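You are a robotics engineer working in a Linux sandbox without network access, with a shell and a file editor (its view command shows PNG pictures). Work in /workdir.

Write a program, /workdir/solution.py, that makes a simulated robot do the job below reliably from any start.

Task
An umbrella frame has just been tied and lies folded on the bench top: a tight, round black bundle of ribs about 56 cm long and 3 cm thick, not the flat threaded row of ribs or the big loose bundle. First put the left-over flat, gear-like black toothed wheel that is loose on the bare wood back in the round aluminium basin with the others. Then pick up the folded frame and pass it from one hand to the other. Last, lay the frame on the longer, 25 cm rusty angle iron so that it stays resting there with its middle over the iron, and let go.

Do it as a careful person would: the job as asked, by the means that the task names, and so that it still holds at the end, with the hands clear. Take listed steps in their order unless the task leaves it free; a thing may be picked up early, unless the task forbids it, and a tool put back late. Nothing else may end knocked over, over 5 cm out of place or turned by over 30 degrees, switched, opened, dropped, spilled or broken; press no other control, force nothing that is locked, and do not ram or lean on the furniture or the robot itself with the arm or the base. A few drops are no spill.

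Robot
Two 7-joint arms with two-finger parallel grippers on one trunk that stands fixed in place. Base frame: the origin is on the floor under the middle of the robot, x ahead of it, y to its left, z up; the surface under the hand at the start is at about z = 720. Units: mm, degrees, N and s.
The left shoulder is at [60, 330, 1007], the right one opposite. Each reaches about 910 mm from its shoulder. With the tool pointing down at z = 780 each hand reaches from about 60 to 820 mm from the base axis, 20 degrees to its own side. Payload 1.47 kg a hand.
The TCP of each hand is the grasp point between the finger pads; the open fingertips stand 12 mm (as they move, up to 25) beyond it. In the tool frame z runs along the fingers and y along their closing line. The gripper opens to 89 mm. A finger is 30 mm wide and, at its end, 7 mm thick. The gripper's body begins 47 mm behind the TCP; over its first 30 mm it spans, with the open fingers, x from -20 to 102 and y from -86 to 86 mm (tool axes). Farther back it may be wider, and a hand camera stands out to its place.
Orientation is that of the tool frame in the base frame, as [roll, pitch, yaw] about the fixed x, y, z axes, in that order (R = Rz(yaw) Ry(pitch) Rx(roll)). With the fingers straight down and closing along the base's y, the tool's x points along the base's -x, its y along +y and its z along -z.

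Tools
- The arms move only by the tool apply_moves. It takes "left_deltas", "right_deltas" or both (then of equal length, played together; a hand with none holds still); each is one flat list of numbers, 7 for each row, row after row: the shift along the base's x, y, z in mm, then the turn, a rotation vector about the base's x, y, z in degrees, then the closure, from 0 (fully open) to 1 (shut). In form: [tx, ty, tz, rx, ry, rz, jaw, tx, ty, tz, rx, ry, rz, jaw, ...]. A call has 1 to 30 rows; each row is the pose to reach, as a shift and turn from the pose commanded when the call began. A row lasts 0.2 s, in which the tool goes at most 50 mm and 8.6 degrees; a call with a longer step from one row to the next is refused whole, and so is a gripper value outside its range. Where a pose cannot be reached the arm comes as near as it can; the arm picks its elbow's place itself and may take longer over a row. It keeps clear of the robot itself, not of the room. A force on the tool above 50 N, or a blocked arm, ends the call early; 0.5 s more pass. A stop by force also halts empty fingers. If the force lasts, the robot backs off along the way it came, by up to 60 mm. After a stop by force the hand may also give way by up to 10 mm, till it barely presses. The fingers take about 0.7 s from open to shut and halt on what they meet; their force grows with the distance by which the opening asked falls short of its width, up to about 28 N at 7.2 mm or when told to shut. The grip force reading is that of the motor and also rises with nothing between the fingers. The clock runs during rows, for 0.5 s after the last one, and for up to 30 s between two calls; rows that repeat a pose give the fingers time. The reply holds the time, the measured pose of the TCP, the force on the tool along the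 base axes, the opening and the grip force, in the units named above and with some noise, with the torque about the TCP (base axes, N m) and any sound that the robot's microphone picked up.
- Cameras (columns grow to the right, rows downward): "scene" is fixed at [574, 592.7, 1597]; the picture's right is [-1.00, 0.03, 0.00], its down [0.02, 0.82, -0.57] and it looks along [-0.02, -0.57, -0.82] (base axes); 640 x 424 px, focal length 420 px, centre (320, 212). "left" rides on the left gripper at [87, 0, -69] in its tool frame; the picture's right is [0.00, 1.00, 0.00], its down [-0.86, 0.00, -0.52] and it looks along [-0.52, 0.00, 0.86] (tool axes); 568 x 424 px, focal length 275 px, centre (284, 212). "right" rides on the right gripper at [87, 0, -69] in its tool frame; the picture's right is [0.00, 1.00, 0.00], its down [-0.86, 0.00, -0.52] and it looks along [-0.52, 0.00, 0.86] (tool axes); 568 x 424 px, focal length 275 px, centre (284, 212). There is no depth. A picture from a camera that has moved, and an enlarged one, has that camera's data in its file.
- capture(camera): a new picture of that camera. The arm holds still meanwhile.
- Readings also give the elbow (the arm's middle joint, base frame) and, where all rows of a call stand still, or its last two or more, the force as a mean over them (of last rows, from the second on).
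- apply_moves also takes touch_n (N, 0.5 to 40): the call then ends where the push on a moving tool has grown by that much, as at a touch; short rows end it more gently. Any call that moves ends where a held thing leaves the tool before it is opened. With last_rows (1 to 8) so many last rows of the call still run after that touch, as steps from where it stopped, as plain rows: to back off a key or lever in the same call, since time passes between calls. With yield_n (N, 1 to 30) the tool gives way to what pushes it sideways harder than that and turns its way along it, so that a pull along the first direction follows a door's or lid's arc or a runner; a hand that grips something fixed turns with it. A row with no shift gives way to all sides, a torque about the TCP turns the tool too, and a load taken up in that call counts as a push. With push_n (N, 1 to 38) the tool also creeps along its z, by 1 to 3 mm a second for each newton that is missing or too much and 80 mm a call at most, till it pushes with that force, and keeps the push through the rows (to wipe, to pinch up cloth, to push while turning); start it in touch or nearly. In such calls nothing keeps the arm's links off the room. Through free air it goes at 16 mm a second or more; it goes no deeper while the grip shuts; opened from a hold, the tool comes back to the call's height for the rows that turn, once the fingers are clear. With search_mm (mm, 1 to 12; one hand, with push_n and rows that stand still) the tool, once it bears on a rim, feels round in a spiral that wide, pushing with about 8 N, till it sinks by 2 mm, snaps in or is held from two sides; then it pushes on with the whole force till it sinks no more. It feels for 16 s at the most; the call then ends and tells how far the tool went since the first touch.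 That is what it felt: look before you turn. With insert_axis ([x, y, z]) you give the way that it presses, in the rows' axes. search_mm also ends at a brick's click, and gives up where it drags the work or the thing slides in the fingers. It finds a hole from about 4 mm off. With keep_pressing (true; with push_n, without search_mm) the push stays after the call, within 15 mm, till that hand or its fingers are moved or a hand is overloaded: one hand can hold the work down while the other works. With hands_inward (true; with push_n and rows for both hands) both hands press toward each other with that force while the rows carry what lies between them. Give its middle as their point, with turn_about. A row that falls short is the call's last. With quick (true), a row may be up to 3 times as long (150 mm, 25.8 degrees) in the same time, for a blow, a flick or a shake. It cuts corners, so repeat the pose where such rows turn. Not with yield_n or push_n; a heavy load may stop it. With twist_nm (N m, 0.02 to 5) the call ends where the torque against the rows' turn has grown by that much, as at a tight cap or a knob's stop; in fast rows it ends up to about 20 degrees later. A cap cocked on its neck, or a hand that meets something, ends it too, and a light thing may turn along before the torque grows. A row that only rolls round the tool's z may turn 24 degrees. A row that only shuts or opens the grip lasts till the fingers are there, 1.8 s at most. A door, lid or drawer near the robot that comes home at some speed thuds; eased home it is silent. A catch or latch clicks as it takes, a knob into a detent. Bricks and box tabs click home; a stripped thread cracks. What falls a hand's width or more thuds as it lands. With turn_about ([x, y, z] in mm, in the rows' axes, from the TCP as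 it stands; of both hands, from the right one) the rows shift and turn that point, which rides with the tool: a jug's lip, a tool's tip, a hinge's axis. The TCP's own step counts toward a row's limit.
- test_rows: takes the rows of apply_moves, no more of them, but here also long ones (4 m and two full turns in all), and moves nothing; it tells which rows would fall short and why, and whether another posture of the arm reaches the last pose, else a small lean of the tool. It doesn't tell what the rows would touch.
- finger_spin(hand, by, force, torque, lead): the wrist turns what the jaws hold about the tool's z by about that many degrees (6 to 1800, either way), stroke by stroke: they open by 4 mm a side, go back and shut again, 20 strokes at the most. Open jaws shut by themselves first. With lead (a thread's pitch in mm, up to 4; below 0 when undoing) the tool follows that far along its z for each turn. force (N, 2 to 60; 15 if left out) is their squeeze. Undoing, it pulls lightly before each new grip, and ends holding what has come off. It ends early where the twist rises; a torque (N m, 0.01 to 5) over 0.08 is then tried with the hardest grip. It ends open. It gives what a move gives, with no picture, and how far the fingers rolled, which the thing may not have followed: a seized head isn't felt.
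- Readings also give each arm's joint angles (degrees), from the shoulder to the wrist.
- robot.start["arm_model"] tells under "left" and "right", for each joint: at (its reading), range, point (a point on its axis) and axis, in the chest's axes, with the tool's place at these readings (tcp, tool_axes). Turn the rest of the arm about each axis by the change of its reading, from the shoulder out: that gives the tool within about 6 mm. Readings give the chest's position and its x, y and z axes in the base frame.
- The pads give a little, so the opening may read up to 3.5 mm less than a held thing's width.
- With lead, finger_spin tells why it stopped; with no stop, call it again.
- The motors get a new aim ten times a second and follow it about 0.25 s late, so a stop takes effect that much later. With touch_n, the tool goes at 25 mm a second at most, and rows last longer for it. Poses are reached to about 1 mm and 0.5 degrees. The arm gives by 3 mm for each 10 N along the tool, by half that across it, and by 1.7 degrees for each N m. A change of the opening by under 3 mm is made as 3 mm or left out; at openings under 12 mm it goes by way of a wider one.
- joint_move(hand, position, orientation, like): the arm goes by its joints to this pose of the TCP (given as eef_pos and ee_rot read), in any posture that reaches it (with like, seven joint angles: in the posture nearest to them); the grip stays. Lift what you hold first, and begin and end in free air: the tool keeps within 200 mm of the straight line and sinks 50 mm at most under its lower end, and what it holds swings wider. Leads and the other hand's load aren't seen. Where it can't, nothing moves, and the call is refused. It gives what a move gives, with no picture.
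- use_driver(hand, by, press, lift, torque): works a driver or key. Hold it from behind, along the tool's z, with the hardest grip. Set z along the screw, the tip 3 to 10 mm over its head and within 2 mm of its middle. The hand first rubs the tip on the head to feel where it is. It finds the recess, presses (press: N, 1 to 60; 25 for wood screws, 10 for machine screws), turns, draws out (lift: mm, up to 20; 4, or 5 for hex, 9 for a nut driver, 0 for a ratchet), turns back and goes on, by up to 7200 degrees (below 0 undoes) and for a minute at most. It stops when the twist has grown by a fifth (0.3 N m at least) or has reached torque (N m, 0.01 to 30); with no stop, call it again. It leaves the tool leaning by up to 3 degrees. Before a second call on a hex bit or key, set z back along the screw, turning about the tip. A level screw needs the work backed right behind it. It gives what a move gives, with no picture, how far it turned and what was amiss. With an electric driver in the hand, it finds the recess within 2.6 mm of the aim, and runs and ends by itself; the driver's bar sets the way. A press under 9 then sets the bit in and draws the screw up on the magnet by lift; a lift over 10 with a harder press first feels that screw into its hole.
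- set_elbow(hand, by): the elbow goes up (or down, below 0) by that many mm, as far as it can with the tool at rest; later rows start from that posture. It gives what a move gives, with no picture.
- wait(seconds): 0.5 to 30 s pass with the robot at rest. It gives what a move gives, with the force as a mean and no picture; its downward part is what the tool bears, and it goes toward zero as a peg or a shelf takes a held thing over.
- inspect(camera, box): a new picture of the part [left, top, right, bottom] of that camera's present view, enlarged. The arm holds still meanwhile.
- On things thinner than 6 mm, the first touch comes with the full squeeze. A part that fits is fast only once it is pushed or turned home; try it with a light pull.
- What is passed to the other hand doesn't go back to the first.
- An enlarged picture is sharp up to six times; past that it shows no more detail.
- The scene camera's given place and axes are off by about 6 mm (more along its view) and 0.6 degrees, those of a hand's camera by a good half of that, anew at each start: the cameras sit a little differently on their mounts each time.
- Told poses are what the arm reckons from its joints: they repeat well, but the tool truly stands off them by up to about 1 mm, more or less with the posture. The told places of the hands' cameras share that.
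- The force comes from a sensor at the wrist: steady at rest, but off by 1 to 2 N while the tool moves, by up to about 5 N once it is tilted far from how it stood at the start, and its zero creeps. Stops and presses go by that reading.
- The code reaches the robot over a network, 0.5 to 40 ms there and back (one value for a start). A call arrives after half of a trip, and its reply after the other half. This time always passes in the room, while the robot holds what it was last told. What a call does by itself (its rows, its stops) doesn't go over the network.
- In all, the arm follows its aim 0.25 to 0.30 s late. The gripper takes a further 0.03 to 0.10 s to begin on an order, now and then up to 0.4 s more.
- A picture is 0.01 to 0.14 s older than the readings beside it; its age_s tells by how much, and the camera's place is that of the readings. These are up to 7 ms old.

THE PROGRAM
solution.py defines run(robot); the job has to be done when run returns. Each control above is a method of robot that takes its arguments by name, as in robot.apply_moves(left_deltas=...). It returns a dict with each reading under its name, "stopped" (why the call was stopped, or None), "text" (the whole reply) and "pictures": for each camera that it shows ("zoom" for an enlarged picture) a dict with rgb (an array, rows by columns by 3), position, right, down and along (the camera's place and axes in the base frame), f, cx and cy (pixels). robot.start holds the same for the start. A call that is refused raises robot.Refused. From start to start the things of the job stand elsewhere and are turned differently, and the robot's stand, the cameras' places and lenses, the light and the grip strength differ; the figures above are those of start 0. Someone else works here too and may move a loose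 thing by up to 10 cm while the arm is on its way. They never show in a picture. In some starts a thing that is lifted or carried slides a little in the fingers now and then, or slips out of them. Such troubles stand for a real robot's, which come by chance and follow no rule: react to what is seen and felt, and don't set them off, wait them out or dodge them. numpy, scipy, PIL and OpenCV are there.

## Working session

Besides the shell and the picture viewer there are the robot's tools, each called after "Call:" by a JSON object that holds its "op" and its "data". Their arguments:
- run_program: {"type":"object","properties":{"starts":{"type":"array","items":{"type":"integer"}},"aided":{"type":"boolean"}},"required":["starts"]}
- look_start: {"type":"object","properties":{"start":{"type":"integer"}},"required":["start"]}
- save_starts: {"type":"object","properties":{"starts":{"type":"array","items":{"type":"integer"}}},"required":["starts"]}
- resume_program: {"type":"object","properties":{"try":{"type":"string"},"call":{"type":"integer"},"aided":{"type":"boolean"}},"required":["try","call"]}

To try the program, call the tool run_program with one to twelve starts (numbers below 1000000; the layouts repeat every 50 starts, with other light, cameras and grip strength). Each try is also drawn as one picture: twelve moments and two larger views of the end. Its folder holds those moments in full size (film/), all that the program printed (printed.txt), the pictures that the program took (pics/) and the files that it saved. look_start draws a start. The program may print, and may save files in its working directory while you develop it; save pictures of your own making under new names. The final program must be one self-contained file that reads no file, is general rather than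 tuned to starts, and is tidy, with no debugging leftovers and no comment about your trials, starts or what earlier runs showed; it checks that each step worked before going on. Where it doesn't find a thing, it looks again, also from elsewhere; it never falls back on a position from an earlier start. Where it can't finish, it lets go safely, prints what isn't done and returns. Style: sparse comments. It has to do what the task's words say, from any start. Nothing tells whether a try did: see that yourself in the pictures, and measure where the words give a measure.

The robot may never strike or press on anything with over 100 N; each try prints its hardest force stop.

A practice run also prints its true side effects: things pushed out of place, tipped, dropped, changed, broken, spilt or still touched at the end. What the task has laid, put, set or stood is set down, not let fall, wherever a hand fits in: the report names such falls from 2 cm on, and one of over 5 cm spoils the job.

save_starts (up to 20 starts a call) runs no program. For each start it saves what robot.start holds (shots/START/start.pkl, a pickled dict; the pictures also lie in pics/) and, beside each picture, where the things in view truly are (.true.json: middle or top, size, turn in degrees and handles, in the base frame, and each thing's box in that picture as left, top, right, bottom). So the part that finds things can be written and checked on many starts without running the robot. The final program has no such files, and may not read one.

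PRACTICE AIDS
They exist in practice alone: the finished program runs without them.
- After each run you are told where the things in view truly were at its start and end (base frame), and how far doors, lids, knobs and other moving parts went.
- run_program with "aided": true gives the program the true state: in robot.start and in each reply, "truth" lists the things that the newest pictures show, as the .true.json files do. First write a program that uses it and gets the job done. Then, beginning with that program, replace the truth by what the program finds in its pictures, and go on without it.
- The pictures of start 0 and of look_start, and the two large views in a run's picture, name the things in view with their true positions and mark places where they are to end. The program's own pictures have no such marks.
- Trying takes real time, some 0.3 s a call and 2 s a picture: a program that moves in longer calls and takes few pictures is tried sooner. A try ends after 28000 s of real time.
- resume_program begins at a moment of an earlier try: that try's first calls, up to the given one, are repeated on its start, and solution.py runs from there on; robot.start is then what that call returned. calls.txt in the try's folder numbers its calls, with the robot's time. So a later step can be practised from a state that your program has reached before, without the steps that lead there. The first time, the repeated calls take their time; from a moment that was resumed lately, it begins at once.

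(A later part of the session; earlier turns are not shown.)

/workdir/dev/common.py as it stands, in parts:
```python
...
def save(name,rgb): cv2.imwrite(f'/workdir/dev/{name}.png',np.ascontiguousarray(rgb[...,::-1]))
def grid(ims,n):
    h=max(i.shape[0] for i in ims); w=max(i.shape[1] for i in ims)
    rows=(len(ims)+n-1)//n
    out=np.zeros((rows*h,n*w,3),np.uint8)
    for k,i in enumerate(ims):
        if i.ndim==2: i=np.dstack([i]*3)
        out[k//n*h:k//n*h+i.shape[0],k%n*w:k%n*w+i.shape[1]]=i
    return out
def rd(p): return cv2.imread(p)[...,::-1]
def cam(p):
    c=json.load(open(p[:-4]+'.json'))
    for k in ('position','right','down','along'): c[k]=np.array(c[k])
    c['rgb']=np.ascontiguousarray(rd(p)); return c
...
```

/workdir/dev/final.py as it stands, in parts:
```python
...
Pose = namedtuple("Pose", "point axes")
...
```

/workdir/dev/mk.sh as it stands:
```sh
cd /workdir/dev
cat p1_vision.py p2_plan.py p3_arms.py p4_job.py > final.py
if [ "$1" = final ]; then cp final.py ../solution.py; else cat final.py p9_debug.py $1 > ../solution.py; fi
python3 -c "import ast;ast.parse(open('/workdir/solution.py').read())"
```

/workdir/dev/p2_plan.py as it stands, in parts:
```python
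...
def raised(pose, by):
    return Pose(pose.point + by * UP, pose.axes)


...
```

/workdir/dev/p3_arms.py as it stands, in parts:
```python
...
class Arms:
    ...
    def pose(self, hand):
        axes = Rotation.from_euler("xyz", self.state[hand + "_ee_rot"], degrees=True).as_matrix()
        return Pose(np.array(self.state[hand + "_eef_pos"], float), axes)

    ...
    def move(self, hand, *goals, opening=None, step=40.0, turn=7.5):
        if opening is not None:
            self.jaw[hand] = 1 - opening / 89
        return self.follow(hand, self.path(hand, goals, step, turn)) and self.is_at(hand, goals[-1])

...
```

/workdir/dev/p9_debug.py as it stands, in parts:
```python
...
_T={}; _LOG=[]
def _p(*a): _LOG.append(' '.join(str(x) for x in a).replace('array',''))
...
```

Call:
{"op": "run_program", "data": {"starts": [0,9,13,19], "aided": true}}

```text
start 0: the program ran to its end; ended at 175 s after 124 calls; force stops 0; side effects: fallen notch0 on the floor; something was spilt; picture: runs/009_start0/film.png
truly, at the start (base frame, mm): fallen notch middle [771.0, -120.0, 726.0], turned -131.0 degrees; aluminium basin middle [650.0, 248.0, 750.0], turned -90.0 degrees; folded umbrella frame middle [490.0, -170.0, 733.0], turned -90.0 degrees; angle iron rest middle [675.0, -266.0, 734.0], turned 137.0 degrees; threaded umbrella rib middle [372.0, 171.0, 722.0], turned 95.0 degrees; threaded umbrella rib middle [368.0, 170.0, 722.0], turned 95.0 degrees; threaded umbrella rib middle [377.0, 171.0, 722.0], turned 95.0 degrees; threaded umbrella rib middle [363.0, 170.0, 722.0], turned 95.0 degrees; threaded umbrella rib middle [382.0, 171.0, 722.0], turned 95.0 degrees; threaded umbrella rib middle [358.0, 169.0, 722.0], turned 95.0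 degrees; threaded umbrella rib middle [387.0, 172.0, 722.0], turned 95.0 degrees; threaded umbrella rib middle [353.0, 169.0, 722.0], turned 95.0 degrees; stretcher middle [360.0, 314.0, 724.0], turned to -0.0 degrees (shut 0.0, open 165.0); stretcher middle [355.0, 314.0, 724.0], turned to -0.0 degrees (shut 0.0, open 165.0); stretcher middle [365.0, 315.0, 724.0], turned to -0.0 degrees (shut 0.0, open 165.0); stretcher middle [350.0, 313.0, 724.0], turned to -0.0 degrees (shut 0.0, open 165.0)
truly, at the end (base frame, mm): aluminium basin middle [650.0, 248.0, 750.0], turned -90.0 degrees; folded umbrella frame middle [490.0, -170.0, 733.0], turned -90.0 degrees; angle iron rest middle [675.0, -266.0, 734.0], turned 137.0 degrees; stretcher middle [375.0, 315.0, 724.0], turned to -0.0 degrees (shut 0.0, open 165.0); stretcher middle [370.0, 315.0, 724.0], turned to -0.0 degrees (shut 0.0, open 165.0); stretcher middle [365.0, 315.0, 724.0], turned to -0.0 degrees (shut 0.0, open 165.0); handle of the yellow long-shanked nippers middle [445.0, 332.0, 725.0], turned to 15.0 degrees (shut 0.0, open 15.0); stretcher middle [360.0, 314.0, 724.0], turned to -0.0 degrees (shut 0.0, open 165.0); stretcher middle [355.0, 314.0, 724.0], turned to -0.0 degrees (shut 0.0, open 165.0); stretcher middle [350.0, 313.0, 724.0], turned to -0.0 degrees (shut 0.0, open 165.0); stretcher middle [346.0, 313.0, 724.0], turned to -0.0 degrees (shut 0.0, open 165.0); stretcher middle [341.0, 313.0, 724.0], turned to -0.0 degrees (shut 0.0, open 165.0); yellow long-shanked nippers middle [475.0, 326.0, 725.0], turned -107.0 degrees; clear rivet box middle [474.0, 465.0, 732.0], turned -99.0 degrees; threaded umbrella rib middle [387.0, 172.0, 722.0], turned 95.0 degrees; threaded umbrella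 rib middle [382.0, 171.0, 722.0], turned 95.0 degrees
truly, parts that move: stretcher turns from 0 (shut) to 165 (open) degrees: -0 at the start, -0 to -0 on the way, -0 at the end; stretcher turns from 0 (shut) to 165 (open) degrees: -0 at the start, -0 to -0 on the way, -0 at the end; stretcher turns from 0 (shut) to 165 (open) degrees: -0 at the start, -0 to -0 on the way, -0 at the end; stretcher turns from 0 (shut) to 165 (open) degrees: -0 at the start, -0 to -0 on the way, -0 at the end; stretcher turns from 0 (shut) to 165 (open) degrees: -0 at the start, -0 to -0 on the way, -0 at the end; stretcher turns from 0 (shut) to 165 (open) degrees: -0 at the start, -0 to -0 on the way, -0 at the end; handle of the yellow long-shanked nippers turns from 0 (shut) to 15 (open) degrees: 15 at the start, 15 to 15 on the way, 15 at the end; stretcher turns from 0 (shut) to 165 (open) degrees: -0 at the start, -0 to -0 on the way, -0 at the end
Stopped (no loose wheel or no basin in sight): the wheel is not in the basin; the frame is not passed over; the frame is not on the iron.
END across 56.0 along 200.8 z 733 skew 43 tilt 0 wheel r 495 z 6

start 9: the program ran to its end; ended at 261 s after 166 calls; force stops 0; side effects: none; picture: runs/009_start9/film.png
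truly, at the start (base frame, mm): fallen notch middle [446.0, -203.0, 726.0], turned -112.0 degrees; aluminium basin middle [550.0, 198.0, 750.0], turned -90.0 degrees; folded umbrella frame middle [390.0, -220.0, 733.0], turned -90.0 degrees; angle iron rest middle [600.0, -117.0, 734.0], turned 6.0 degrees; yellow long-shanked nippers middle [375.0, 276.0, 725.0], turned -107.0 degrees; threaded umbrella rib middle [287.0, 122.0, 722.0], turned 95.0 degrees; threaded umbrella rib middle [282.0, 121.0, 722.0], turned 95.0 degrees; threaded umbrella rib middle [277.0, 121.0, 722.0], turned 95.0 degrees; threaded umbrella rib middle [272.0, 121.0, 722.0], turned 95.0 degrees; threaded umbrella rib middle [268.0, 120.0, 722.0], turned 95.0 degrees; threaded umbrella rib middle [263.0, 120.0, 722.0], turned 95.0 degrees; threaded umbrella rib middle [258.0, 119.0, 722.0], turned 95.0 degrees; handle of the yellow long-shanked nippers middle [345.0, 281.0, 725.0], turned to 15.0 degrees (shut 0.0, open 15.0); threaded umbrella rib middle [253.0, 119.0, 722.0], turned 95.0 degrees; stretcher middle [275.0, 265.0, 724.0], turned to -0.0 degrees (shut 0.0, open 165.0); stretcher middle [270.0, 265.0, 724.0], turned to -0.0 degrees (shut 0.0, open 165.0)
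truly, at the end (base frame, mm): fallen notch middle [543.0, 163.0, 763.0], turned -127.0 degrees; aluminium basin middle [550.0, 198.0, 750.0], turned -90.0 degrees; folded umbrella frame middle [599.0, -127.0, 760.0], turned -114.0 degrees; angle iron rest middle [600.0, -117.0, 734.0], turned 6.0 degrees; handle of the yellow long-shanked nippers middle [345.0, 281.0, 725.0], turned to 15.0 degrees (shut 0.0, open 15.0); microfibre cloth middle [882.0, -332.0, 723.0], its own corners [[783.0, -229.0, 725.0], [778.0, -426.0, 723.0], [976.0, -432.0, 723.0], [981.0, -235.0, 724.0]], 100% lying open; grey-green phone middle [705.0, 435.0, 738.0], turned -79.0 degrees; threaded umbrella rib middle [287.0, 122.0, 722.0], turned 95.0 degrees
truly, parts that move: handle of the yellow long-shanked nippers turns from 0 (shut) to 15 (open) degrees: 15 at the start, 15 to 15 on the way, 15 at the end; stretcher turns from 0 (shut) to 165 (open) degrees: -0 at the start, -0 to -0 on the way, -0 at the end; stretcher turns from 0 (shut) to 165 (open) degrees: -0 at the start, -0 to -0 on the way, -0 at the end; spare end of the tie wire of the set turns from -130 (shut) to 130 (open) degrees: 0 at the start, 0 to 0 on the way, 0 at the end; stretcher turns from 0 (shut) to 165 (open) degrees: -0 at the start, -0 to -0 on the way, -0 at the end; stretcher turns from 0 (shut) to 165 (open) degrees: -0 at the start, -0 to -0 on the way, -0 at the end; stretcher turns from 0 (shut) to 165 (open) degrees: -0 at the start, -0 to -0 on the way, -0 at the end; stretcher turns from 0 (shut) to 165 (open) degrees: -0 at the start, -0 to -0 on the way, -0 at the end
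END across -9.8 along -2.0 z 760 skew -30 tilt 7 wheel r 36 z 763

start 13: the program ran to its end; ended at 128 s after 71 calls; force stops 0; side effects: none; picture: runs/009_start13/film.png
truly, at the start (base frame, mm): fallen notch middle [645.0, 29.0, 726.0], turned 168.0 degrees; aluminium basin middle [600.0, 298.0, 750.0], turned -90.0 degrees; folded umbrella frame middle [440.0, -120.0, 733.0], turned -90.0 degrees; angle iron rest middle [782.0, -54.0, 734.0], turned -8.0 degrees; threaded umbrella rib middle [337.0, 222.0, 722.0], turned 95.0 degrees; threaded umbrella rib middle [332.0, 221.0, 722.0], turned 95.0 degrees; threaded umbrella rib middle [327.0, 221.0, 722.0], turned 95.0 degrees; threaded umbrella rib middle [322.0, 221.0, 722.0], turned 95.0 degrees; threaded umbrella rib middle [318.0, 220.0, 722.0], turned 95.0 degrees; threaded umbrella rib middle [313.0, 220.0, 722.0], turned 95.0 degrees; threaded umbrella rib middle [308.0, 219.0, 722.0], turned 95.0 degrees; threaded umbrella rib middle [303.0, 219.0, 722.0], turned 95.0 degrees; yellow long-shanked nippers middle [425.0, 376.0, 725.0], turned -107.0 degrees; handle of the yellow long-shanked nippers middle [395.0, 381.0, 725.0], turned to 15.0 degrees (shut 0.0, open 15.0); stretcher middle [325.0, 365.0, 724.0], turned to -0.0 degrees (shut 0.0, open 165.0); stretcher middle [320.0, 365.0, 724.0], turned to -0.0 degrees (shut 0.0, open 165.0)
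truly, at the end (base frame, mm): fallen notch middle [592.0, 298.0, 768.0], turned 178.0 degrees; aluminium basin middle [600.0, 298.0, 750.0], turned -90.0 degrees; folded umbrella frame middle [781.0, -59.0, 761.0], turned -103.0 degrees; angle iron rest middle [782.0, -54.0, 734.0], turned -8.0 degrees; threaded umbrella rib middle [337.0, 222.0, 722.0], turned 95.0 degrees; threaded umbrella rib middle [332.0, 221.0, 722.0], turned 95.0 degrees; threaded umbrella rib middle [327.0, 221.0, 722.0], turned 95.0 degrees; threaded umbrella rib middle [322.0, 221.0, 722.0], turned 95.0 degrees; threaded umbrella rib middle [318.0, 220.0, 722.0], turned 95.0 degrees; threaded umbrella rib middle [313.0, 220.0, 722.0], turned 95.0 degrees; threaded umbrella rib middle [308.0, 219.0, 722.0], turned 95.0 degrees; threaded umbrella rib middle [303.0, 219.0, 722.0], turned 95.0 degrees; handle of the yellow long-shanked nippers middle [395.0, 381.0, 725.0], turned to 15.0 degrees (shut 0.0, open 15.0)
truly, parts that move: handle of the yellow long-shanked nippers turns from 0 (shut) to 15 (open) degrees: 15 at the start, 15 to 15 on the way, 15 at the end; stretcher turns from 0 (shut) to 165 (open) degrees: -0 at the start, -0 to -0 on the way, -0 at the end; stretcher turns from 0 (shut) to 165 (open) degrees: -0 at the start, -0 to -0 on the way, -0 at the end; stretcher turns from 0 (shut) to 165 (open) degrees: -0 at the start, -0 to -0 on the way, -0 at the end; stretcher turns from 0 (shut) to 165 (open) degrees: -0 at the start, -0 to -0 on the way, -0 at the end; spare end of the tie wire of the set turns from -130 (shut) to 130 (open) degrees: 0 at the start, 0 to 0 on the way, 0 at the end; spare end of the tie wire of the set turns from -130 (shut) to 130 (open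) degrees: 0 at the start, 0 to 0 on the way, -0 at the end; spare end of the tie wire of the set turns from -130 (shut) to 130 (open) degrees: -0 at the start, -0 to -0 on the way, -0 at the end
END across -5.1 along -0.3 z 761 skew -5 tilt 6 wheel r 8 z 768

start 19: the program ran to its end; ended at 122 s after 71 calls; force stops 0; side effects: none; picture: runs/009_start19/film.png
truly, at the start (base frame, mm): fallen notch middle [529.0, -46.0, 726.0], turned -138.0 degrees; aluminium basin middle [550.0, 248.0, 750.0], turned -90.0 degrees; folded umbrella frame middle [390.0, -170.0, 733.0], turned -90.0 degrees; angle iron rest middle [313.0, -248.0, 734.0], turned 99.0 degrees; threaded umbrella rib middle [287.0, 172.0, 722.0], turned 95.0 degrees; threaded umbrella rib middle [282.0, 171.0, 722.0], turned 95.0 degrees; threaded umbrella rib middle [277.0, 171.0, 722.0], turned 95.0 degrees; threaded umbrella rib middle [272.0, 171.0, 722.0], turned 95.0 degrees; threaded umbrella rib middle [268.0, 170.0, 722.0], turned 95.0 degrees; threaded umbrella rib middle [263.0, 170.0, 722.0], turned 95.0 degrees; threaded umbrella rib middle [258.0, 169.0, 722.0], turned 95.0 degrees; threaded umbrella rib middle [253.0, 169.0, 722.0], turned 95.0 degrees; yellow long-shanked nippers middle [375.0, 326.0, 725.0], turned -107.0 degrees; handle of the yellow long-shanked nippers middle [345.0, 331.0, 725.0], turned to 15.0 degrees (shut 0.0, open 15.0); stretcher middle [275.0, 315.0, 724.0], turned to -0.0 degrees (shut 0.0, open 165.0); stretcher middle [270.0, 315.0, 724.0], turned to -0.0 degrees (shut 0.0, open 165.0)
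truly, at the end (base frame, mm): fallen notch middle [544.0, 244.0, 769.0], turned -101.0 degrees; aluminium basin middle [550.0, 248.0, 750.0], turned -90.0 degrees; folded umbrella frame middle [321.0, -264.0, 760.0], turned -131.0 degrees; angle iron rest middle [313.0, -248.0, 734.0], turned 99.0 degrees; microfibre cloth middle [882.0, -282.0, 723.0], its own corners [[783.0, -179.0, 725.0], [778.0, -376.0, 723.0], [976.0, -382.0, 723.0], [981.0, -185.0, 724.0]], 100% lying open; threaded umbrella rib middle [287.0, 172.0, 722.0], turned 95.0 degrees
truly, parts that move: handle of the yellow long-shanked nippers turns from 0 (shut) to 15 (open) degrees: 15 at the start, 15 to 15 on the way, 15 at the end; stretcher turns from 0 (shut) to 165 (open) degrees: -0 at the start, -0 to -0 on the way, -0 at the end; stretcher turns from 0 (shut) to 165 (open) degrees: -0 at the start, -0 to -0 on the way, -0 at the end; stretcher turns from 0 (shut) to 165 (open) degrees: -0 at the start, -0 to -0 on the way, -0 at the end; stretcher turns from 0 (shut) to 165 (open) degrees: -0 at the start, -0 to -0 on the way, -0 at the end; spare end of the tie wire of the set turns from -130 (shut) to 130 (open) degrees: 0 at the start, 0 to 0 on the way, 0 at the end; spare end of the tie wire of the set turns from -130 (shut) to 130 (open) degrees: 0 at the start, 0 to 0 on the way, 0 at the end; spare end of the tie wire of the set turns from -130 (shut) to 130 (open) degrees: 0 at the start, 0 to 0 on the way, 0 at the end
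END across -5.4 along -17.1 z 760 skew 40 tilt 8 wheel r 7 z 769
```

```bash
cd /workdir; cut -c1-260 runs/009_start0/log.txt; echo;  cut -c1-260 runs/009_start9/log.txt
```

```text
#8 t7 survey (fn) -> True (wheel [ 767.8 -111.7  726.5] basin [648. 248. 780.] frame Rod([ 494.  -169.1  732.7] y89.7 e0.0) iron Rod([ 679.5 -264.2  748. ] y137.6 e0.0) front 308.00)
#9 t13 choose (right) -> (1.36 Pose([ 761.1 -110.5  750.1] [180.  16. 170.])) 
#11 t17 hover (right Pose([ 761.1 -110.5  795.1] [180.  16. 170.]) 46.00) -> True [  19.   55.   -0.   67.  -11.   44. -144.]
#12 t17 sight_wheel (right) -> True (([ 774.5, -121. ,  726.5]), [771.0, -120.0, 726.0])
#15 t22 set_fingers (right 0) -> None 23.5
#16 t23 take_wheel (right) -> True 
#17 t23 choose (right fn) -> (3.05 Pose([597.3 197.3 798.1] [180. -16.  50.])) 
#21 t27 choose (right fn) -> (3.05 Pose([597.3 197.3 798.1] [180. -16.  50.])) 
   #25 stop touch [350.8, 429.1, 1049.8] [597.6, 196.6, 791.9] 88.9 23.5
#26 t37 set_fingers (right 34) -> None 34.1
#27 t38 put_down (right 34) -> True 
#27 t38 set_wheel_down (right) -> True 
   #30 apply_moves heard thud
#30 t45 set_fingers (right 89) -> None 88.4
#37 t50 survey (fn) -> True (wheel [ 325.4 -328.8  726.5] basin [648. 248. 780.] frame Rod([ 494.1 -169.6  732.4] y89.8 e-0.0) iron Rod([ 679.7 -264.4  748. ] y137.6 e0.0) front 308.00)
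#38 t56 choose (left) -> (1.08 Pose([ 322.3 -328.8  748.8] [180.   8. 180.])) 
   REFUSED joint_move it found no way there; nothing moved
#41 t62 hover (left Pose([ 322.3 -328.8  793.8] [180.   8. 180.]) 46.00) -> False [  62.   50.   15.   59.  -20.   72. -102.]
#42 t62 sight_wheel (left) -> True (([ 323. , -327.4,  726.5]), [347.0, -305.0, 732.0])
#42 t62 choose (left) -> (0.94 Pose([ 319.9 -327.4  748.8] [180.   8. 180.])) 
#43 t63 hover (left Pose([ 319.9 -327.4  793.8] [180.   8. 180.]) 46.00) -> False [  62.   50.   15.   59.  -20.   71. -102.]
#44 t63 sight_wheel (left) -> True (([ 323.1, -327.9,  726.5]), [347.0, -305.0, 732.0])
#44 t63 choose (left) -> (0.97 Pose([ 319.9 -327.9  748.8] [180.   8. 180.])) 
#45 t64 hover (left Pose([ 319.9 -327.9  793.8] [180.   8. 180.]) 46.00) -> False [  62.   50.   15.   59.  -20.   71. -102.]
#46 t64 sight_wheel (left) -> True (([ 323.1, -327.6,  726.5]), [347.0, -305.0, 732.0])
#46 t64 choose (left) -> (0.95 Pose([ 319.9 -327.6  748.8] [180.   8. 180.])) 
#47 t65 hover (left Pose([ 319.9 -327.6  793.8] [180.   8. 180.]) 46.00) -> False [  62.   50.   15.   59.  -20.   71. -102.]
#48 t65 sight_wheel (left) -> True (([ 323.1, -327.6,  726.5]), [347.0, -305.0, 732.0])
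#48 t65 choose (left) -> (0.96 Pose([ 320.  -327.6  748.8] [180.   8. 180.])) 
#49 t66 hover (left Pose([ 320.  -327.6  793.8] [180.   8. 180.]) 46.00) -> False [  62.   50.   15.   59.  -20.   71. -102.]
#50 t66 sight_wheel (left) -> True (([ 323.1, -327.7,  726.5]), [347.0, -305.0, 732.0])
#50 t66 choose (left) -> (0.96 Pose([ 320.  -327.7  748.8] [180.   8. 180.])) 
#51 t67 hover (left Pose([ 320.  -327.7  793.8] [180.   8. 180.]) 46.00) -> False [  62.   50.   15.   59.  -20.   71. -102.]
#52 t67 sight_wheel (left) -> True (([ 323.1, -327.6,  726.5]), [347.0, -305.0, 732.0])
#52 t67 take_wheel (left) -> False 
#55 t72 set_fingers (left 89) -> None 88.9
#62 t77 survey (fn) -> True (wheel [ 325.6 -328.4  726.5] basin [648. 248. 780.] frame Rod([ 494.2 -169.1  732.5] y89.8 e-0.0) iron Rod([ 679.9 -264.6  748. ] y137.7 e0.0) front 304.00)
#63 t82 choose (left) -> (1.06 Pose([ 322.5 -328.4  748.8] [180.   8. 180.])) 
   REFUSED joint_move it found no way there; nothing moved
#66 t88 hover (left Pose([ 322.5 -328.4  793.8] [180.   8. 180.]) 46.00) -> False [  63.   50.   14.   59.  -20.   70. -101.]
#67 t88 sight_wheel (left) -> True (([ 322.7, -327.7,  726.5]), [347.0, -305.0, 732.0])
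#67 t88 choose (left) -> (0.95 Pose([ 319.6 -327.7  748.8] [180.   8. 180.])) 
#68 t91 hover (left Pose([ 319.6 -327.7  793.8] [180.   8. 180.]) 46.00) -> True [  86.   62.  -30.   58.   22.   63. -118.]
#69 t91 sight_wheel (left) -> True (([ 320.9, -327.6,  726.5]), [347.0, -305.0, 732.0])
   #72 apply_moves heard thud, thud
#72 t100 set_fingers (left 0) -> None 0.0
#73 t101 choose (left) -> (2.84 Pose([ 317.8 -327.6  748.8] [180.   8. 180.])) 
#74 t102 hover (left Pose([ 317.8 -327.6  793.8] [180.   8. 180.]) 46.00) -> True [  87.   62.  -31.   57.   22.   63. -118.]
#77 t103 sight_wheel (left) -> False (([ 320.9, -327.6,  726.5]), [156.0, 217.0, 6.0])
#77 t103 take_wheel (left) -> False 
#80 t108 set_fingers (left 89) -> None 88.9
#87 t114 survey (fn) -> True (wheel [447.1 172.2 726.5] basin [648. 248. 780.] frame Rod([ 494.1 -169.3  732.6] y89.8 e0.0) iron Rod([ 679.5 -264.4  748. ] y137.6 e0.0) front 304.00)
#88 t120 choose (left) -> (0.00 Pose([447.1 172.2 746.9] [-180.    0. -170.])) 
#90 t123 hover (left Pose([447.1 172.2 791.9] [-180.    0. -170.]) 46.00) -> True [  19.    9.    3.  139.   -1.   32. -147.]
#91 t123 sight_wheel (left) -> True (([443.4, 172.2, 726.5]), [156.0, 217.0, 6.0])
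#94 t133 set_fingers (left 0) -> None 5.5
#95 t134 choose (left) -> (0.00 Pose([443.4 172.2 746.9] [-180.    0. -170.])) 
#96 t136 hover (left Pose([443.4 172.2 791.9] [-180.    0. -170.]) 46.00) -> True [  21.    8.    1.  140.    0.   32. -147.]
#97 t136 sight_wheel (left) -> True (([440.6, 142.2, 726.5]), [156.0, 217.0, 6.0])
#97 t136 choose (left) -> (0.00 Pose([440.6 142.2 746.9] [-180.    0. -170.])) 
#98 t139 hover (left Pose([440.6 142.2 791.9] [-180.    0. -170.]) 46.00) -> True [  23.   10.    3.  138.   -1.   32. -143.]
#99 t139 sight_wheel (left) -> True (([440.5, 140.5, 726.5]), [156.0, 217.0, 6.0])
#102 t145 set_fingers (left 0) -> None 0.0
#103 t147 choose (left) -> (0.00 Pose([440.5 140.5 746.9] [-180.    0. -170.])) 
#104 t148 hover (left Pose([440.5 140.5 791.9] [-180.    0. -170.]) 46.00) -> True [  22.   10.    4.  138.   -1.   33. -142.]
#107 t149 sight_wheel (left) -> False (([440.5, 140.5, 726.5]), [156.0, 217.0, 6.0])
#107 t149 take_wheel (left) -> False 
#109 t152 set_fingers (left 89) -> None 88.9
#124 t175 survey (fn) -> False (wheel None basin [648. 248. 780.] frame Rod([ 493.1 -168.9  732.4] y90.0 e-0.0) iron Rod([ 679.  -263.5  748. ] y137.9 e0.0) front 304.00)
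END across 56.0 along 200.8 z 733 skew 43 tilt 0 wheel r 495 z 6

#8 t7 survey (fn) -> True (wheel [ 441.6 -199.5  726.5] basin [544. 200. 780.] frame Rod([ 391.5 -220.8  733.1] y90.5 e-0.0) iron Rod([ 598.4 -120.2  748. ] y4.7 e0.0) front 216.00)
#9 t12 choose (left) -> (0.00 Pose([ 441.6 -199.5  746.9] [180.   0. 180.])) 
#11 t15 hover (left Pose([ 441.6 -199.5  791.9] [180.   0. 180.]) 46.00) -> True [  53.   47.    2.   77.   -1.   56. -125.]
#12 t15 sight_wheel (left) -> True (([ 444.3, -203.3,  726.5]), [446.0, -203.0, 726.0])
#15 t19 set_fingers (left 0) -> None 24.0
#16 t21 take_wheel (left) -> True 
#17 t21 choose (left fn) -> (0.00 Pose([544.  200.  794.9] [ 180.    0. -160.])) 
   #18 stop stopped in row 7 (left hand): the held thing left the tool; the commanded pose is now the measured one [467.9, -108.5, 834.7] [349.8, -430.1, 1049.8] 0.0 88.8
   #18 apply_moves heard thud
#18 t23 set_wheel_down (left) -> False 
#21 t28 set_fingers (left 89) -> None 88.8
#28 t34 survey (fn) -> True (wheel [ 414.6 -199.7  726.5] basin [544. 200. 780.] frame Rod([ 391.5 -220.8  733.1] y90.5 e-0.0) iron Rod([ 598.5 -120.2  748. ] y4.7 e0.0) front 216.00)
#29 t39 choose (right) -> (8.85 Pose([ 428.6 -202.1  751.1] [180. -30. 170.])) 
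#31 t43 hover (right Pose([ 428.6 -202.1  796.1] [180. -30. 170.]) 46.00) -> True [  11.   22.    2.  119.   11.   68. -164.]
#32 t43 sight_wheel (right) -> True (([ 418.2, -202.5,  726.5]), [417.0, -202.0, 726.0])
#35 t48 set_fingers (right 0) -> None 0.0
   #36 stop stopped in row 3 (right hand): the held thing left the tool; the commanded pose is now the measured one [350.2, 430.0, 1050.5] [432.4, -204.6, 777.6] 88.8 0.0
#36 t49 choose (right) -> (5.18 Pose([ 432.4 -202.5  751.1] [180.  30.   0.])) 
#39 t56 hover (right Pose([ 432.4 -202.5  796.1] [180.  30.   0.]) 46.00) -> True [ 15.  23.  -0. 116.   8.  70.  10.]
#40 t56 sight_wheel (right) -> True (([ 413.6, -200.2,  726.5]), [411.0, -200.0, 726.0])
#43 t61 set_fingers (right 0) -> None 0.0
   #44 stop stopped in row 3 (right hand): the held thing left the tool; the commanded pose is now the measured one [350.1, 430.0, 1050.5] [426.3, -200.0, 780.4] 88.8 0.0
#44 t62 choose (right) -> (8.93 Pose([ 427.6 -197.7  751.1] [180.  30.  10.])) 
#45 t63 hover (right Pose([ 427.6 -197.7  796.1] [180.  30.  10.]) 46.00) -> True [ 17.  23.   1. 116.   4.  71.   6.]
#46 t63 sight_wheel (right) -> True (([ 461.6, -120.1,  726.5]), [409.0, -200.0, 726.0])
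#46 t63 choose (right) -> (0.48 Pose([ 458.9 -118.5  748.8] [180.  -8. -30.])) 
#49 t68 hover (right Pose([ 458.9 -118.5  793.8] [180.  -8. -30.]) 46.00) -> True [ 27.  12.   2. 136. -16.  29.  74.]
#50 t68 sight_wheel (right) -> True (([ 413.5, -194.2,  726.5]), [409.0, -200.0, 726.0])
#50 t68 choose (right) -> (8.95 Pose([ 427.4 -196.7  751.1] [180.  30. -10.])) 
#51 t72 hover (right Pose([ 427.4 -196.7  796.1] [180.  30. -10.]) 46.00) -> True [ 15.  22.  -2. 118.  13.  68.  15.]
#52 t72 sight_wheel (right) -> True (([ 460.1, -103.3,  726.5]), [409.0, -200.0, 726.0])
#52 t72 choose (right) -> (0.00 Pose([ 460.1 -103.3  746.9] [180.   0. -50.])) 
#55 t76 hover (right Pose([ 460.1 -103.3  791.9] [180.   0. -50.]) 46.00) -> True [ 28.  15.   2. 131.  -1.  34.  80.]
#56 t76 sight_wheel (right) -> True (([ 414. , -192.3,  726.5]), [409.0, -200.0, 726.0])
#56 t76 take_wheel (right) -> False 
#59 t85 set_fingers (right 89) -> None 88.3
#66 t91 survey (fn) -> True (wheel [ 412.8 -206.3  726.5] basin [544. 200. 780.] frame Rod([ 386.7 -219.9  733.1] y91.1 e-0.0) iron Rod([ 598.4 -120.1  748. ] y4.8 e0.0) front 184.00)
#67 t96 choose (right) -> (6.10 Pose([ 427.  -206.3  751.1] [180.  30.   0.])) 
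#69 t102 hover (right Pose([ 427.  -206.3  796.1] [180.  30.   0.]) 46.00) -> True [ 14.  23.   0. 117.   8.  70.  10.]
#70 t102 sight_wheel (right) -> True (([ 409.1, -199.9,  726.5]), [409.0, -200.0, 726.0])
#73 t106 set_fingers (right 0) -> None 0.0
   #74 stop stopped in row 3 (right hand): the held thing left the tool; the commanded pose is now the measured one [349.5, 429.8, 1050.5] [422.1, -200.4, 779.1] 88.8 0.0
#74 t107 choose (right) -> (8.89 Pose([ 423.1 -197.4  751.1] [180.  30.  10.])) 
#75 t108 hover (right Pose([ 423.1 -197.4  796.1] [180.  30.  10.]) 46.00) -> True [ 16.  23.   2. 117.   3.  71.   6.]
#76 t108 sight_wheel (right) -> True (([ 408. , -200.1,  726.5]), [406.0, -200.0, 726.0])
#79 t113 set_fingers (right 0) -> None 0.0
   #80 stop stopped in row 3 (right hand): the held thing left the tool; the commanded pose is now the measured one [349.4, 429.8, 1050.5] [421.4, -198.2, 780.2] 88.8 0.0
#80 t114 choose (right) -> (9.04 Pose([ 422.  -197.6  751.1] [180.  30.  10.])) 
#81 t115 hover (right Pose([ 422.  -197.6  796.1] [180.  30.  10.]) 46.00) -> True [ 15.  22.   2. 117.   4.  70.   6.]
#82 t115 sight_wheel (right) -> True (([ 407.2, -201.7,  726.5]), [404.0, -201.0, 726.0])
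#85 t120 set_fingers (right 0) -> None 0.0
   #86 stop stopped in row 3 (right hand): the held thing left the tool; the commanded pose is now the measured one [349.5, 429.7, 1050.5] [419.9, -199.3, 780.3] 88.8 0.0
#86 t121 choose (right) -> (9.23 Pose([ 421.2 -199.2  751.1] [180.  30.  10.])) 
#87 t122 hover (right Pose([ 421.2 -199.2  796.1] [180.  30.  10.]) 46.00) -> True [ 15.  22.   2. 117.   3.  70.   6.]
#90 t124 sight_wheel (right) -> False (([ 407.2, -201.7,  726.5]), [402.0, -203.0, 726.0])
#90 t124 take_wheel (right) -> False 
#92 t129 set_fingers (right 89) -> None 88.8
#99 t137 survey (fn) -> True (wheel [ 405.2 -208.8  726.5] basin [544. 200. 780.] frame Rod([ 379.7 -220.9  733.1] y91.8 e0.0) iron Rod([ 598.6 -120.2  748. ] y4.7 e0.0) front 180.00)
#100 t143 choose (right) -> (7.11 Pose([ 419.4 -208.8  751.1] [180.  30.   0.])) 
#102 t149 hover (right Pose([ 419.4 -208.8  796.1] [180.  30.   0.]) 46.00) -> True [ 14.  21.   1. 119.   7.  69.  10.]
#103 t149 sight_wheel (right) -> True (([ 402.2, -202.2,  726.5]), [402.0, -203.0, 726.0])
#106 t154 set_fingers (right 0) -> None 13.1
#107 t155 take_wheel (right) -> True 
#108 t155 choose (right fn) -> (0.68 Pose([520.4 174.2 794.9] [180.   0.   0.])) 
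#112 t160 choose (right fn) -> (0.33 Pose([540.9 160.  796.8] [180.  -8.   0.])) 
   #116 stop touch [350.0, 429.9, 1049.8] [541.2, 159.6, 789.6] 88.8 13.1
#117 t168 set_fingers (right 34) -> None 33.6
#118 t169 put_down (right 34) -> True 
#118 t169 set_wheel_down (right) -> True 
#121 t177 set_fingers (right 89) -> None 88.8
#128 t183 survey (fn) -> True (wheel None basin [544. 200. 780.] frame Rod([ 376.5 -221.   733.3] y92.1 e-0.0) iron Rod([ 598.5 -120.3  748. ] y4.8 e0.0) front 180.00)
#128 t183 choose (left) -> (0.00 Pose([ 373.9 -151.   747.4] [180.   0.  92.])) 
#128 t183 choose (right) -> (103.76 Pose([ 650. -300. 1080.] [180.  11. -41.])) 
#131 t199 hover (left Pose([ 373.9 -151.   792.4] [180.   0.  92.]) 48.00) -> True [ 58.  32.  -1. 103.   1.  45. 148.]
#136 t205 set_fingers (left 0) -> None 25.9
#136 t205 take_frame (left True) -> True (Rod([ 376.5 -210.6  733.2] y91.7 e-0.0) Rod([-59.7  -0.   14.8] y180.0 e0.1) ((375.00 -220.00 733.00) -88.00 0 (720.00 746.00)))
#138 t212 carry (left Rod([ 480. -150.  825.] y-90.0 e0.0)) -> True (([ 48.,  31.,  -4.,  96.,   2.,  53., 134.]), 25.9)
#139 t212 measure_grip (left view) -> Rod([ 480.4 -160.3  826.9] y-89.8 e0.3) (Rod([-70.5   0.   12.2] y-180.0 e-0.4) ((480.00 -159.00 825.00) -90.00 1 (810.00 839.00)))
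#143 t224 set_fingers (right 0) -> None 25.9
#144 t226 set_fingers (left 60.00) -> None 60.0
#145 t228 pass_frame (left) -> True 
#146 t228 choose (right fn) -> (1.63 Pose([ 564.5 -192.7  759.9] [-180.    6. -115.]) (0 -30 1) 1 0) 
#146 t228 choose (left) -> (-0.30 Pose([ 350.  200. 1080.] [180.  20. 127.])) 
#148 t232 set_fingers (left 89) -> None 88.8
#149 t234 carry (right Rod([ 594.7 -128.4  795.1] y64.8 e5.8) 0) -> True (([  7.,  22.,   7., 120.,   3.,  34., 126.]), 25.9)
#151 t234 measure_grip (right view) -> Rod([ 599.  -117.5  785.8] y65.3 e8.9) (Rod([-81.2   0.   17.1] y180.0 e-3.0) ((595.00 -126.00 788.00) -115.00 9 (733.00 844.00)))
   #153 stop touch [349.6, 199.9, 1080.3] [568.6, -193.2, 770.1] 88.8 25.9
#154 t239 measure_grip (right view) -> Rod([ 600.3 -121.4  755.3] y66.1 e6.4) (Rod([-77.6   0.   18.9] y-180.0 e-3.4) ((598.00 -127.00 760.00) -114.00 6 (719.00 802.00)))
#155 t240 set_fingers (right 40) -> None 39.7
#156 t242 lay_frame (right) -> None 
#159 t251 set_fingers (right 89) -> None 88.8
#166 t261 survey (fn) -> True (wheel None basin [544. 200. 780.] frame Rod([ 602.  -128.7  757.7] y66.2 e5.1) iron Rod([ 598.7 -120.1  748. ] y4.6 e0.0) front 180.00)
#166 t261 frame_rests () -> True (Rod([ 602.  -128.7  757.7] y66.2 e5.1) Rod([ 598.7 -120.1  748. ] y4.6 e0.0) ((599.00 -127.00 760.00) -114.00 7 (719.00 801.00)))
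END across -9.8 along -2.0 z 760 skew -30 tilt 7 wheel r 36 z 763
```

View /workdir/runs/009_start0/film.png

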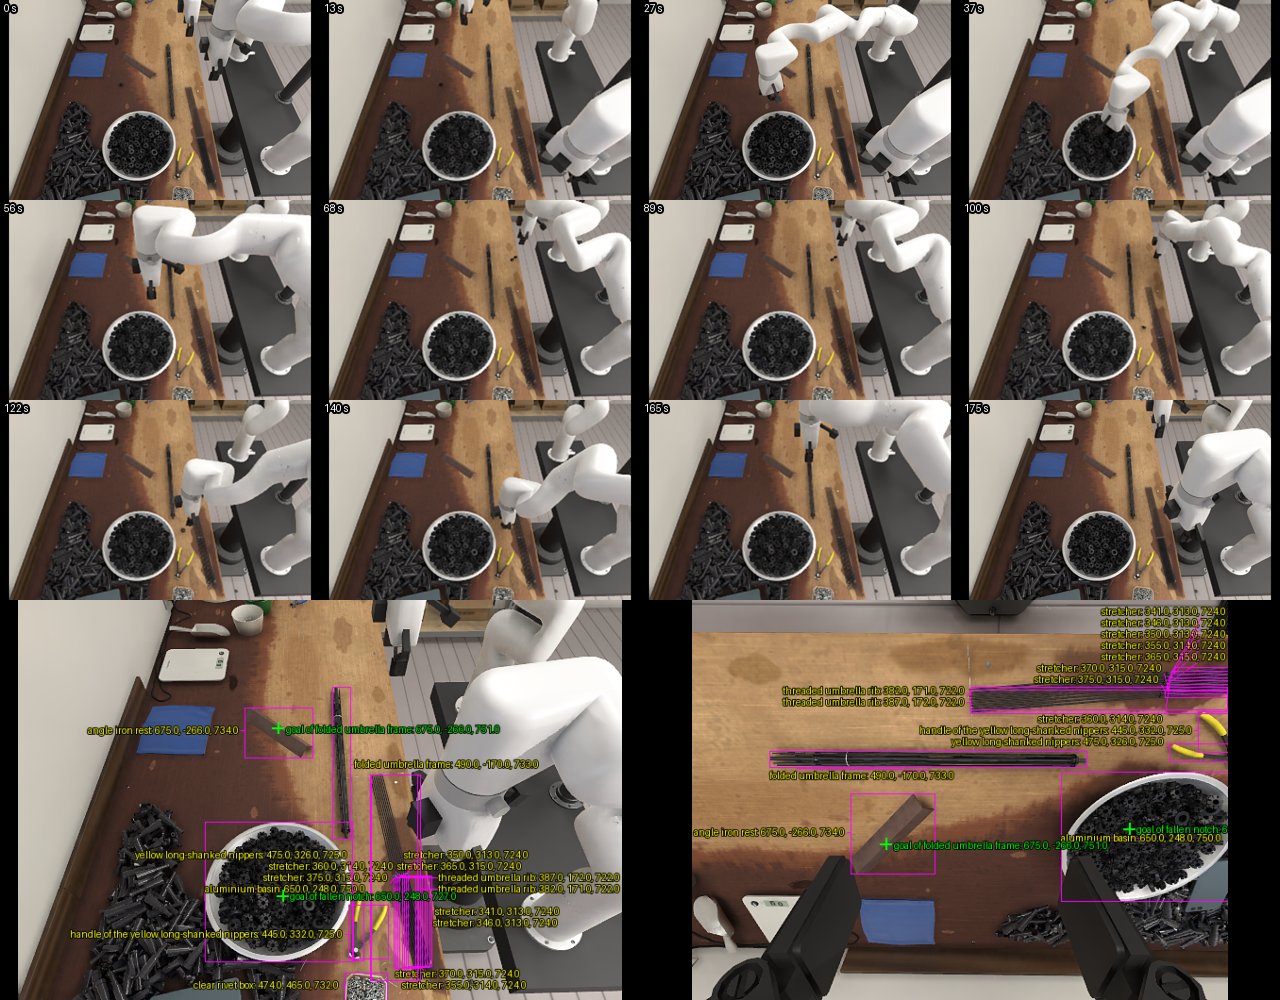

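```bash
cd /workdir; ls runs/009_start0/pics | grep png | tr '\n' ' '; ls runs/009_start0/film; sed -n 14,34p runs/009_start0/calls.txt
```

```text
000_left.png 000_right.png 000_scene.png 003_left.png 004_right.png 008_left.png 009_right.png 014_right.png 023_right.png 024_scene.png 027_right.png 028_scene.png 038_left.png 039_right.png 043_left.png 044_right.png 051_left.png 053_left.png 055_left.png 057_left.png 059_left.png 061_left.png 067_left.png 068_right.png 072_left.png 073_right.png 080_left.png 082_left.png 090_left.png 092_left.png 098_left.png 099_right.png 103_left.png 104_right.png 109_left.png 116_left.png 118_left.png 126_left.png 128_left.png 132_left.png 133_right.png 137_left.png 138_right.png 142_left.png 143_right.png 147_left.png 148_right.png 00_0s.png
01_13s.png
02_27s.png
03_37s.png
04_56s.png
05_68s.png
06_89s.png
07_100s.png
08_122s.png
09_140s.png
10_165s.png
11_175s.png
14 20.1 s apply_moves
15 21.6 s apply_moves
16 22.9 s apply_moves
17 23.0 s test_rows
18 26.9 s apply_moves
19 26.9 s capture
20 26.9 s capture
21 27.1 s test_rows
22 30.8 s apply_moves
23 30.8 s capture
24 30.8 s capture
25 35.4 s apply_moves
26 36.7 s apply_moves
27 38.3 s apply_moves
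28 39.5 s apply_moves
29 43.2 s joint_move
30 44.8 s apply_moves
31 46.6 s joint_move
32 46.6 s capture
33 46.6 s capture
34 48.8 s joint_move
```

```bash
cd /workdir/dev; python3 -c "
from common import *
R='../runs/009_start0/pics/'
save('g0',grid([rd(R+n+'.png') for n in ('023_right','027_right','008_left','043_left')],2))
"
```

```text
(no output)
```

View /workdir/dev/g0.png

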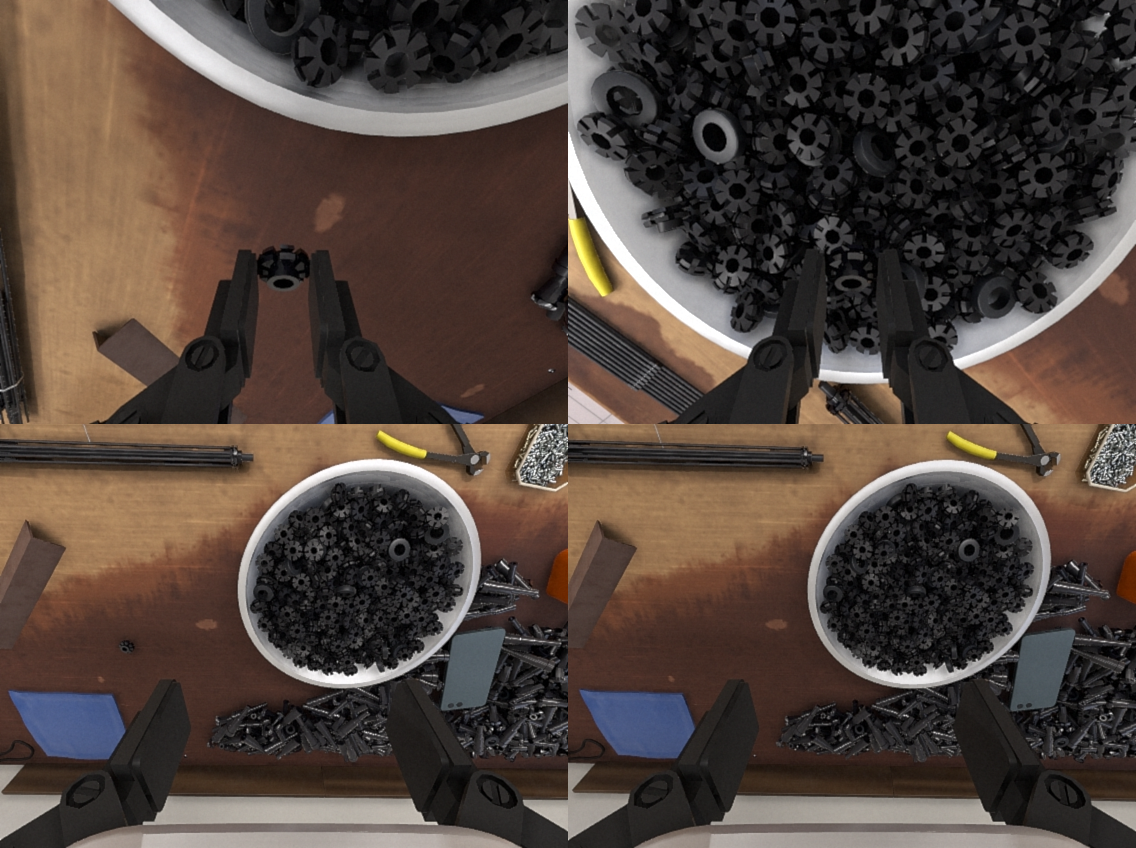

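```bash
cd /workdir/dev; python3 -c "
from common import *
R='../runs/009_start0/pics/'
print(cam(R+'023_right.png')['position'],cam(R+'027_right.png')['position'])
save('g0',grid([rd(R+n+'.png') for n in ('038_left','039_right','051_left','098_left')],2))
"; cat > e_rel.py <<'EOF'


def _run(robot):
    arms = Arms(robot)
    _p(robot.start['text'])
    h='right'
    arms.jaw[h]=1-34/89
    robot.capture(camera=h); _p(_T.get('fallen notch'))
    here=arms.pose(h)
    arms.move(h, Pose(here.point - 45 * here.axes[:, 2], here.axes), step=12); _p(arms.state['text'])
    robot.capture(camera=h); _p(_T.get('fallen notch'))
    arms.move(h, raised(arms.pose(h),50))
    robot.capture(camera=h); _p(_T.get('fallen notch'))
EOF
sh mk.sh e_rel.py
```

```text
[650.  112.  903.1] [638.4 246.1 925.4]
```

View /workdir/dev/g0.png

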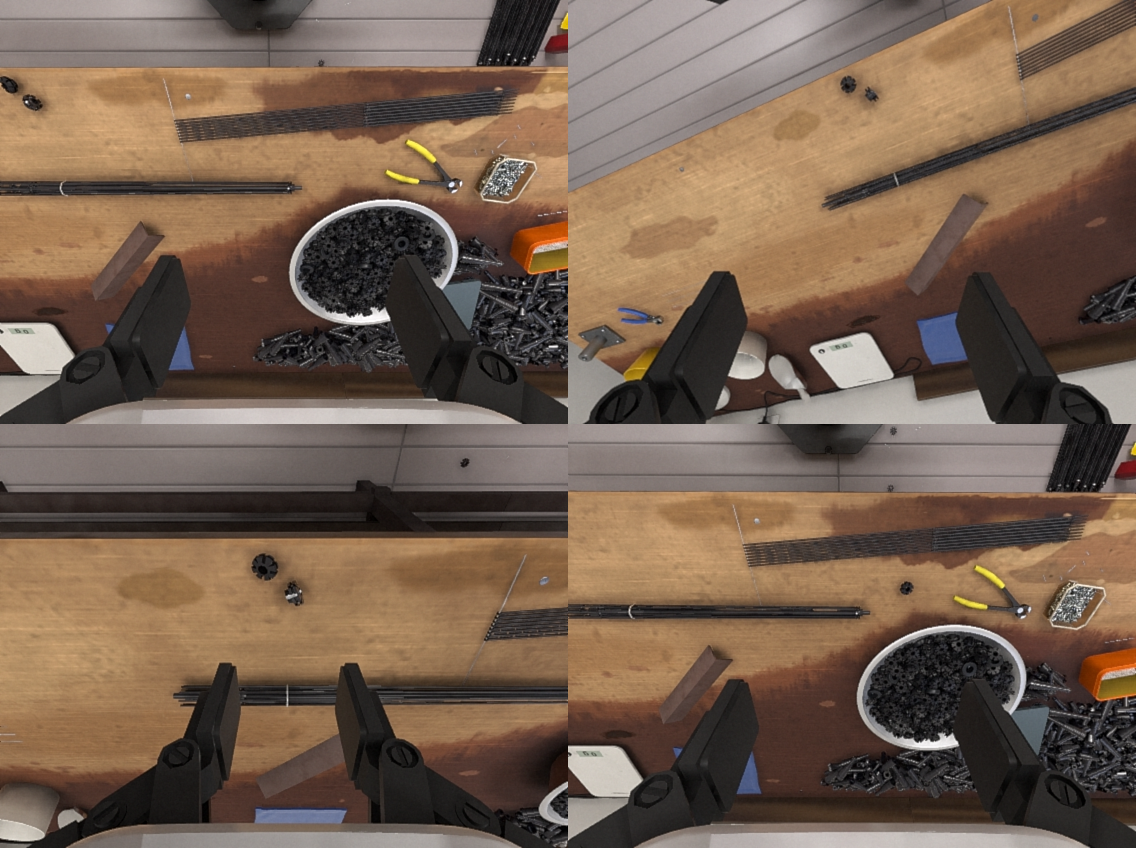

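Call:
{"op": "resume_program", "data": {"try": "009_start0", "call": 26, "aided": true}}

```text
start 0: the program ran to its end; ended at 40 s after 5 calls; force stops 0; side effects: fallen notch0 is still touched; something was spilt; picture: runs/010_start0/film.png
truly, at the start (base frame, mm): fallen notch middle [771.0, -120.0, 726.0], turned -131.0 degrees; aluminium basin middle [650.0, 248.0, 750.0], turned -90.0 degrees; folded umbrella frame middle [490.0, -170.0, 733.0], turned -90.0 degrees; angle iron rest middle [675.0, -266.0, 734.0], turned 137.0 degrees; threaded umbrella rib middle [372.0, 171.0, 722.0], turned 95.0 degrees; threaded umbrella rib middle [368.0, 170.0, 722.0], turned 95.0 degrees; threaded umbrella rib middle [377.0, 171.0, 722.0], turned 95.0 degrees; threaded umbrella rib middle [363.0, 170.0, 722.0], turned 95.0 degrees; threaded umbrella rib middle [382.0, 171.0, 722.0], turned 95.0 degrees; threaded umbrella rib middle [358.0, 169.0, 722.0], turned 95.0 degrees; threaded umbrella rib middle [387.0, 172.0, 722.0], turned 95.0 degrees; threaded umbrella rib middle [353.0, 169.0, 722.0], turned 95.0 degrees; stretcher middle [360.0, 314.0, 724.0], turned to -0.0 degrees (shut 0.0, open 165.0); stretcher middle [355.0, 314.0, 724.0], turned to -0.0 degrees (shut 0.0, open 165.0); stretcher middle [365.0, 315.0, 724.0], turned to -0.0 degrees (shut 0.0, open 165.0); stretcher middle [350.0, 313.0, 724.0], turned to -0.0 degrees (shut 0.0, open 165.0)
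truly, at the end (base frame, mm): fallen notch middle [599.0, 191.0, 866.0], turned 113.0 degrees; aluminium basin middle [650.0, 248.0, 750.0], turned -90.0 degrees; folded umbrella frame middle [490.0, -170.0, 733.0], turned -90.0 degrees; angle iron rest middle [675.0, -266.0, 734.0], turned 137.0 degrees; yellow long-shanked nippers middle [475.0, 326.0, 725.0], turned -107.0 degrees; handle of the yellow long-shanked nippers middle [445.0, 331.0, 725.0], turned to 15.0 degrees (shut 0.0, open 15.0); threaded umbrella rib middle [387.0, 172.0, 722.0], turned 95.0 degrees; threaded umbrella rib middle [382.0, 171.0, 722.0], turned 95.0 degrees; threaded umbrella rib middle [377.0, 171.0, 722.0], turned 95.0 degrees; threaded umbrella rib middle [372.0, 171.0, 722.0], turned 95.0 degrees; threaded umbrella rib middle [368.0, 170.0, 722.0], turned 95.0 degrees; threaded umbrella rib middle [363.0, 170.0, 722.0], turned 95.0 degrees; threaded umbrella rib middle [358.0, 169.0, 722.0], turned 95.0 degrees; threaded umbrella rib middle [353.0, 169.0, 722.0], turned 95.0 degrees; stretcher middle [375.0, 315.0, 724.0], turned to -0.0 degrees (shut 0.0, open 165.0); stretcher middle [370.0, 315.0, 724.0], turned to -0.0 degrees (shut 0.0, open 165.0)
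truly, parts that move: stretcher turns from 0 (shut) to 165 (open) degrees: -0 at the start, -0 to -0 on the way, -0 at the end; stretcher turns from 0 (shut) to 165 (open) degrees: -0 at the start, -0 to -0 on the way, -0 at the end; stretcher turns from 0 (shut) to 165 (open) degrees: -0 at the start, -0 to -0 on the way, -0 at the end; stretcher turns from 0 (shut) to 165 (open) degrees: -0 at the start, -0 to -0 on the way, -0 at the end; stretcher turns from 0 (shut) to 165 (open) degrees: -0 at the start, -0 to -0 on the way, -0 at the end; stretcher turns from 0 (shut) to 165 (open) degrees: -0 at the start, -0 to -0 on the way, -0 at the end; handle of the yellow long-shanked nippers turns from 0 (shut) to 15 (open) degrees: 15 at the start, 15 to 15 on the way, 15 at the end; stretcher turns from 0 (shut) to 165 (open) degrees: -0 at the start, -0 to -0 on the way, -0 at the end
END across 56.0 along 200.8 z 733 skew 43 tilt 0 wheel r 76 z 866
```

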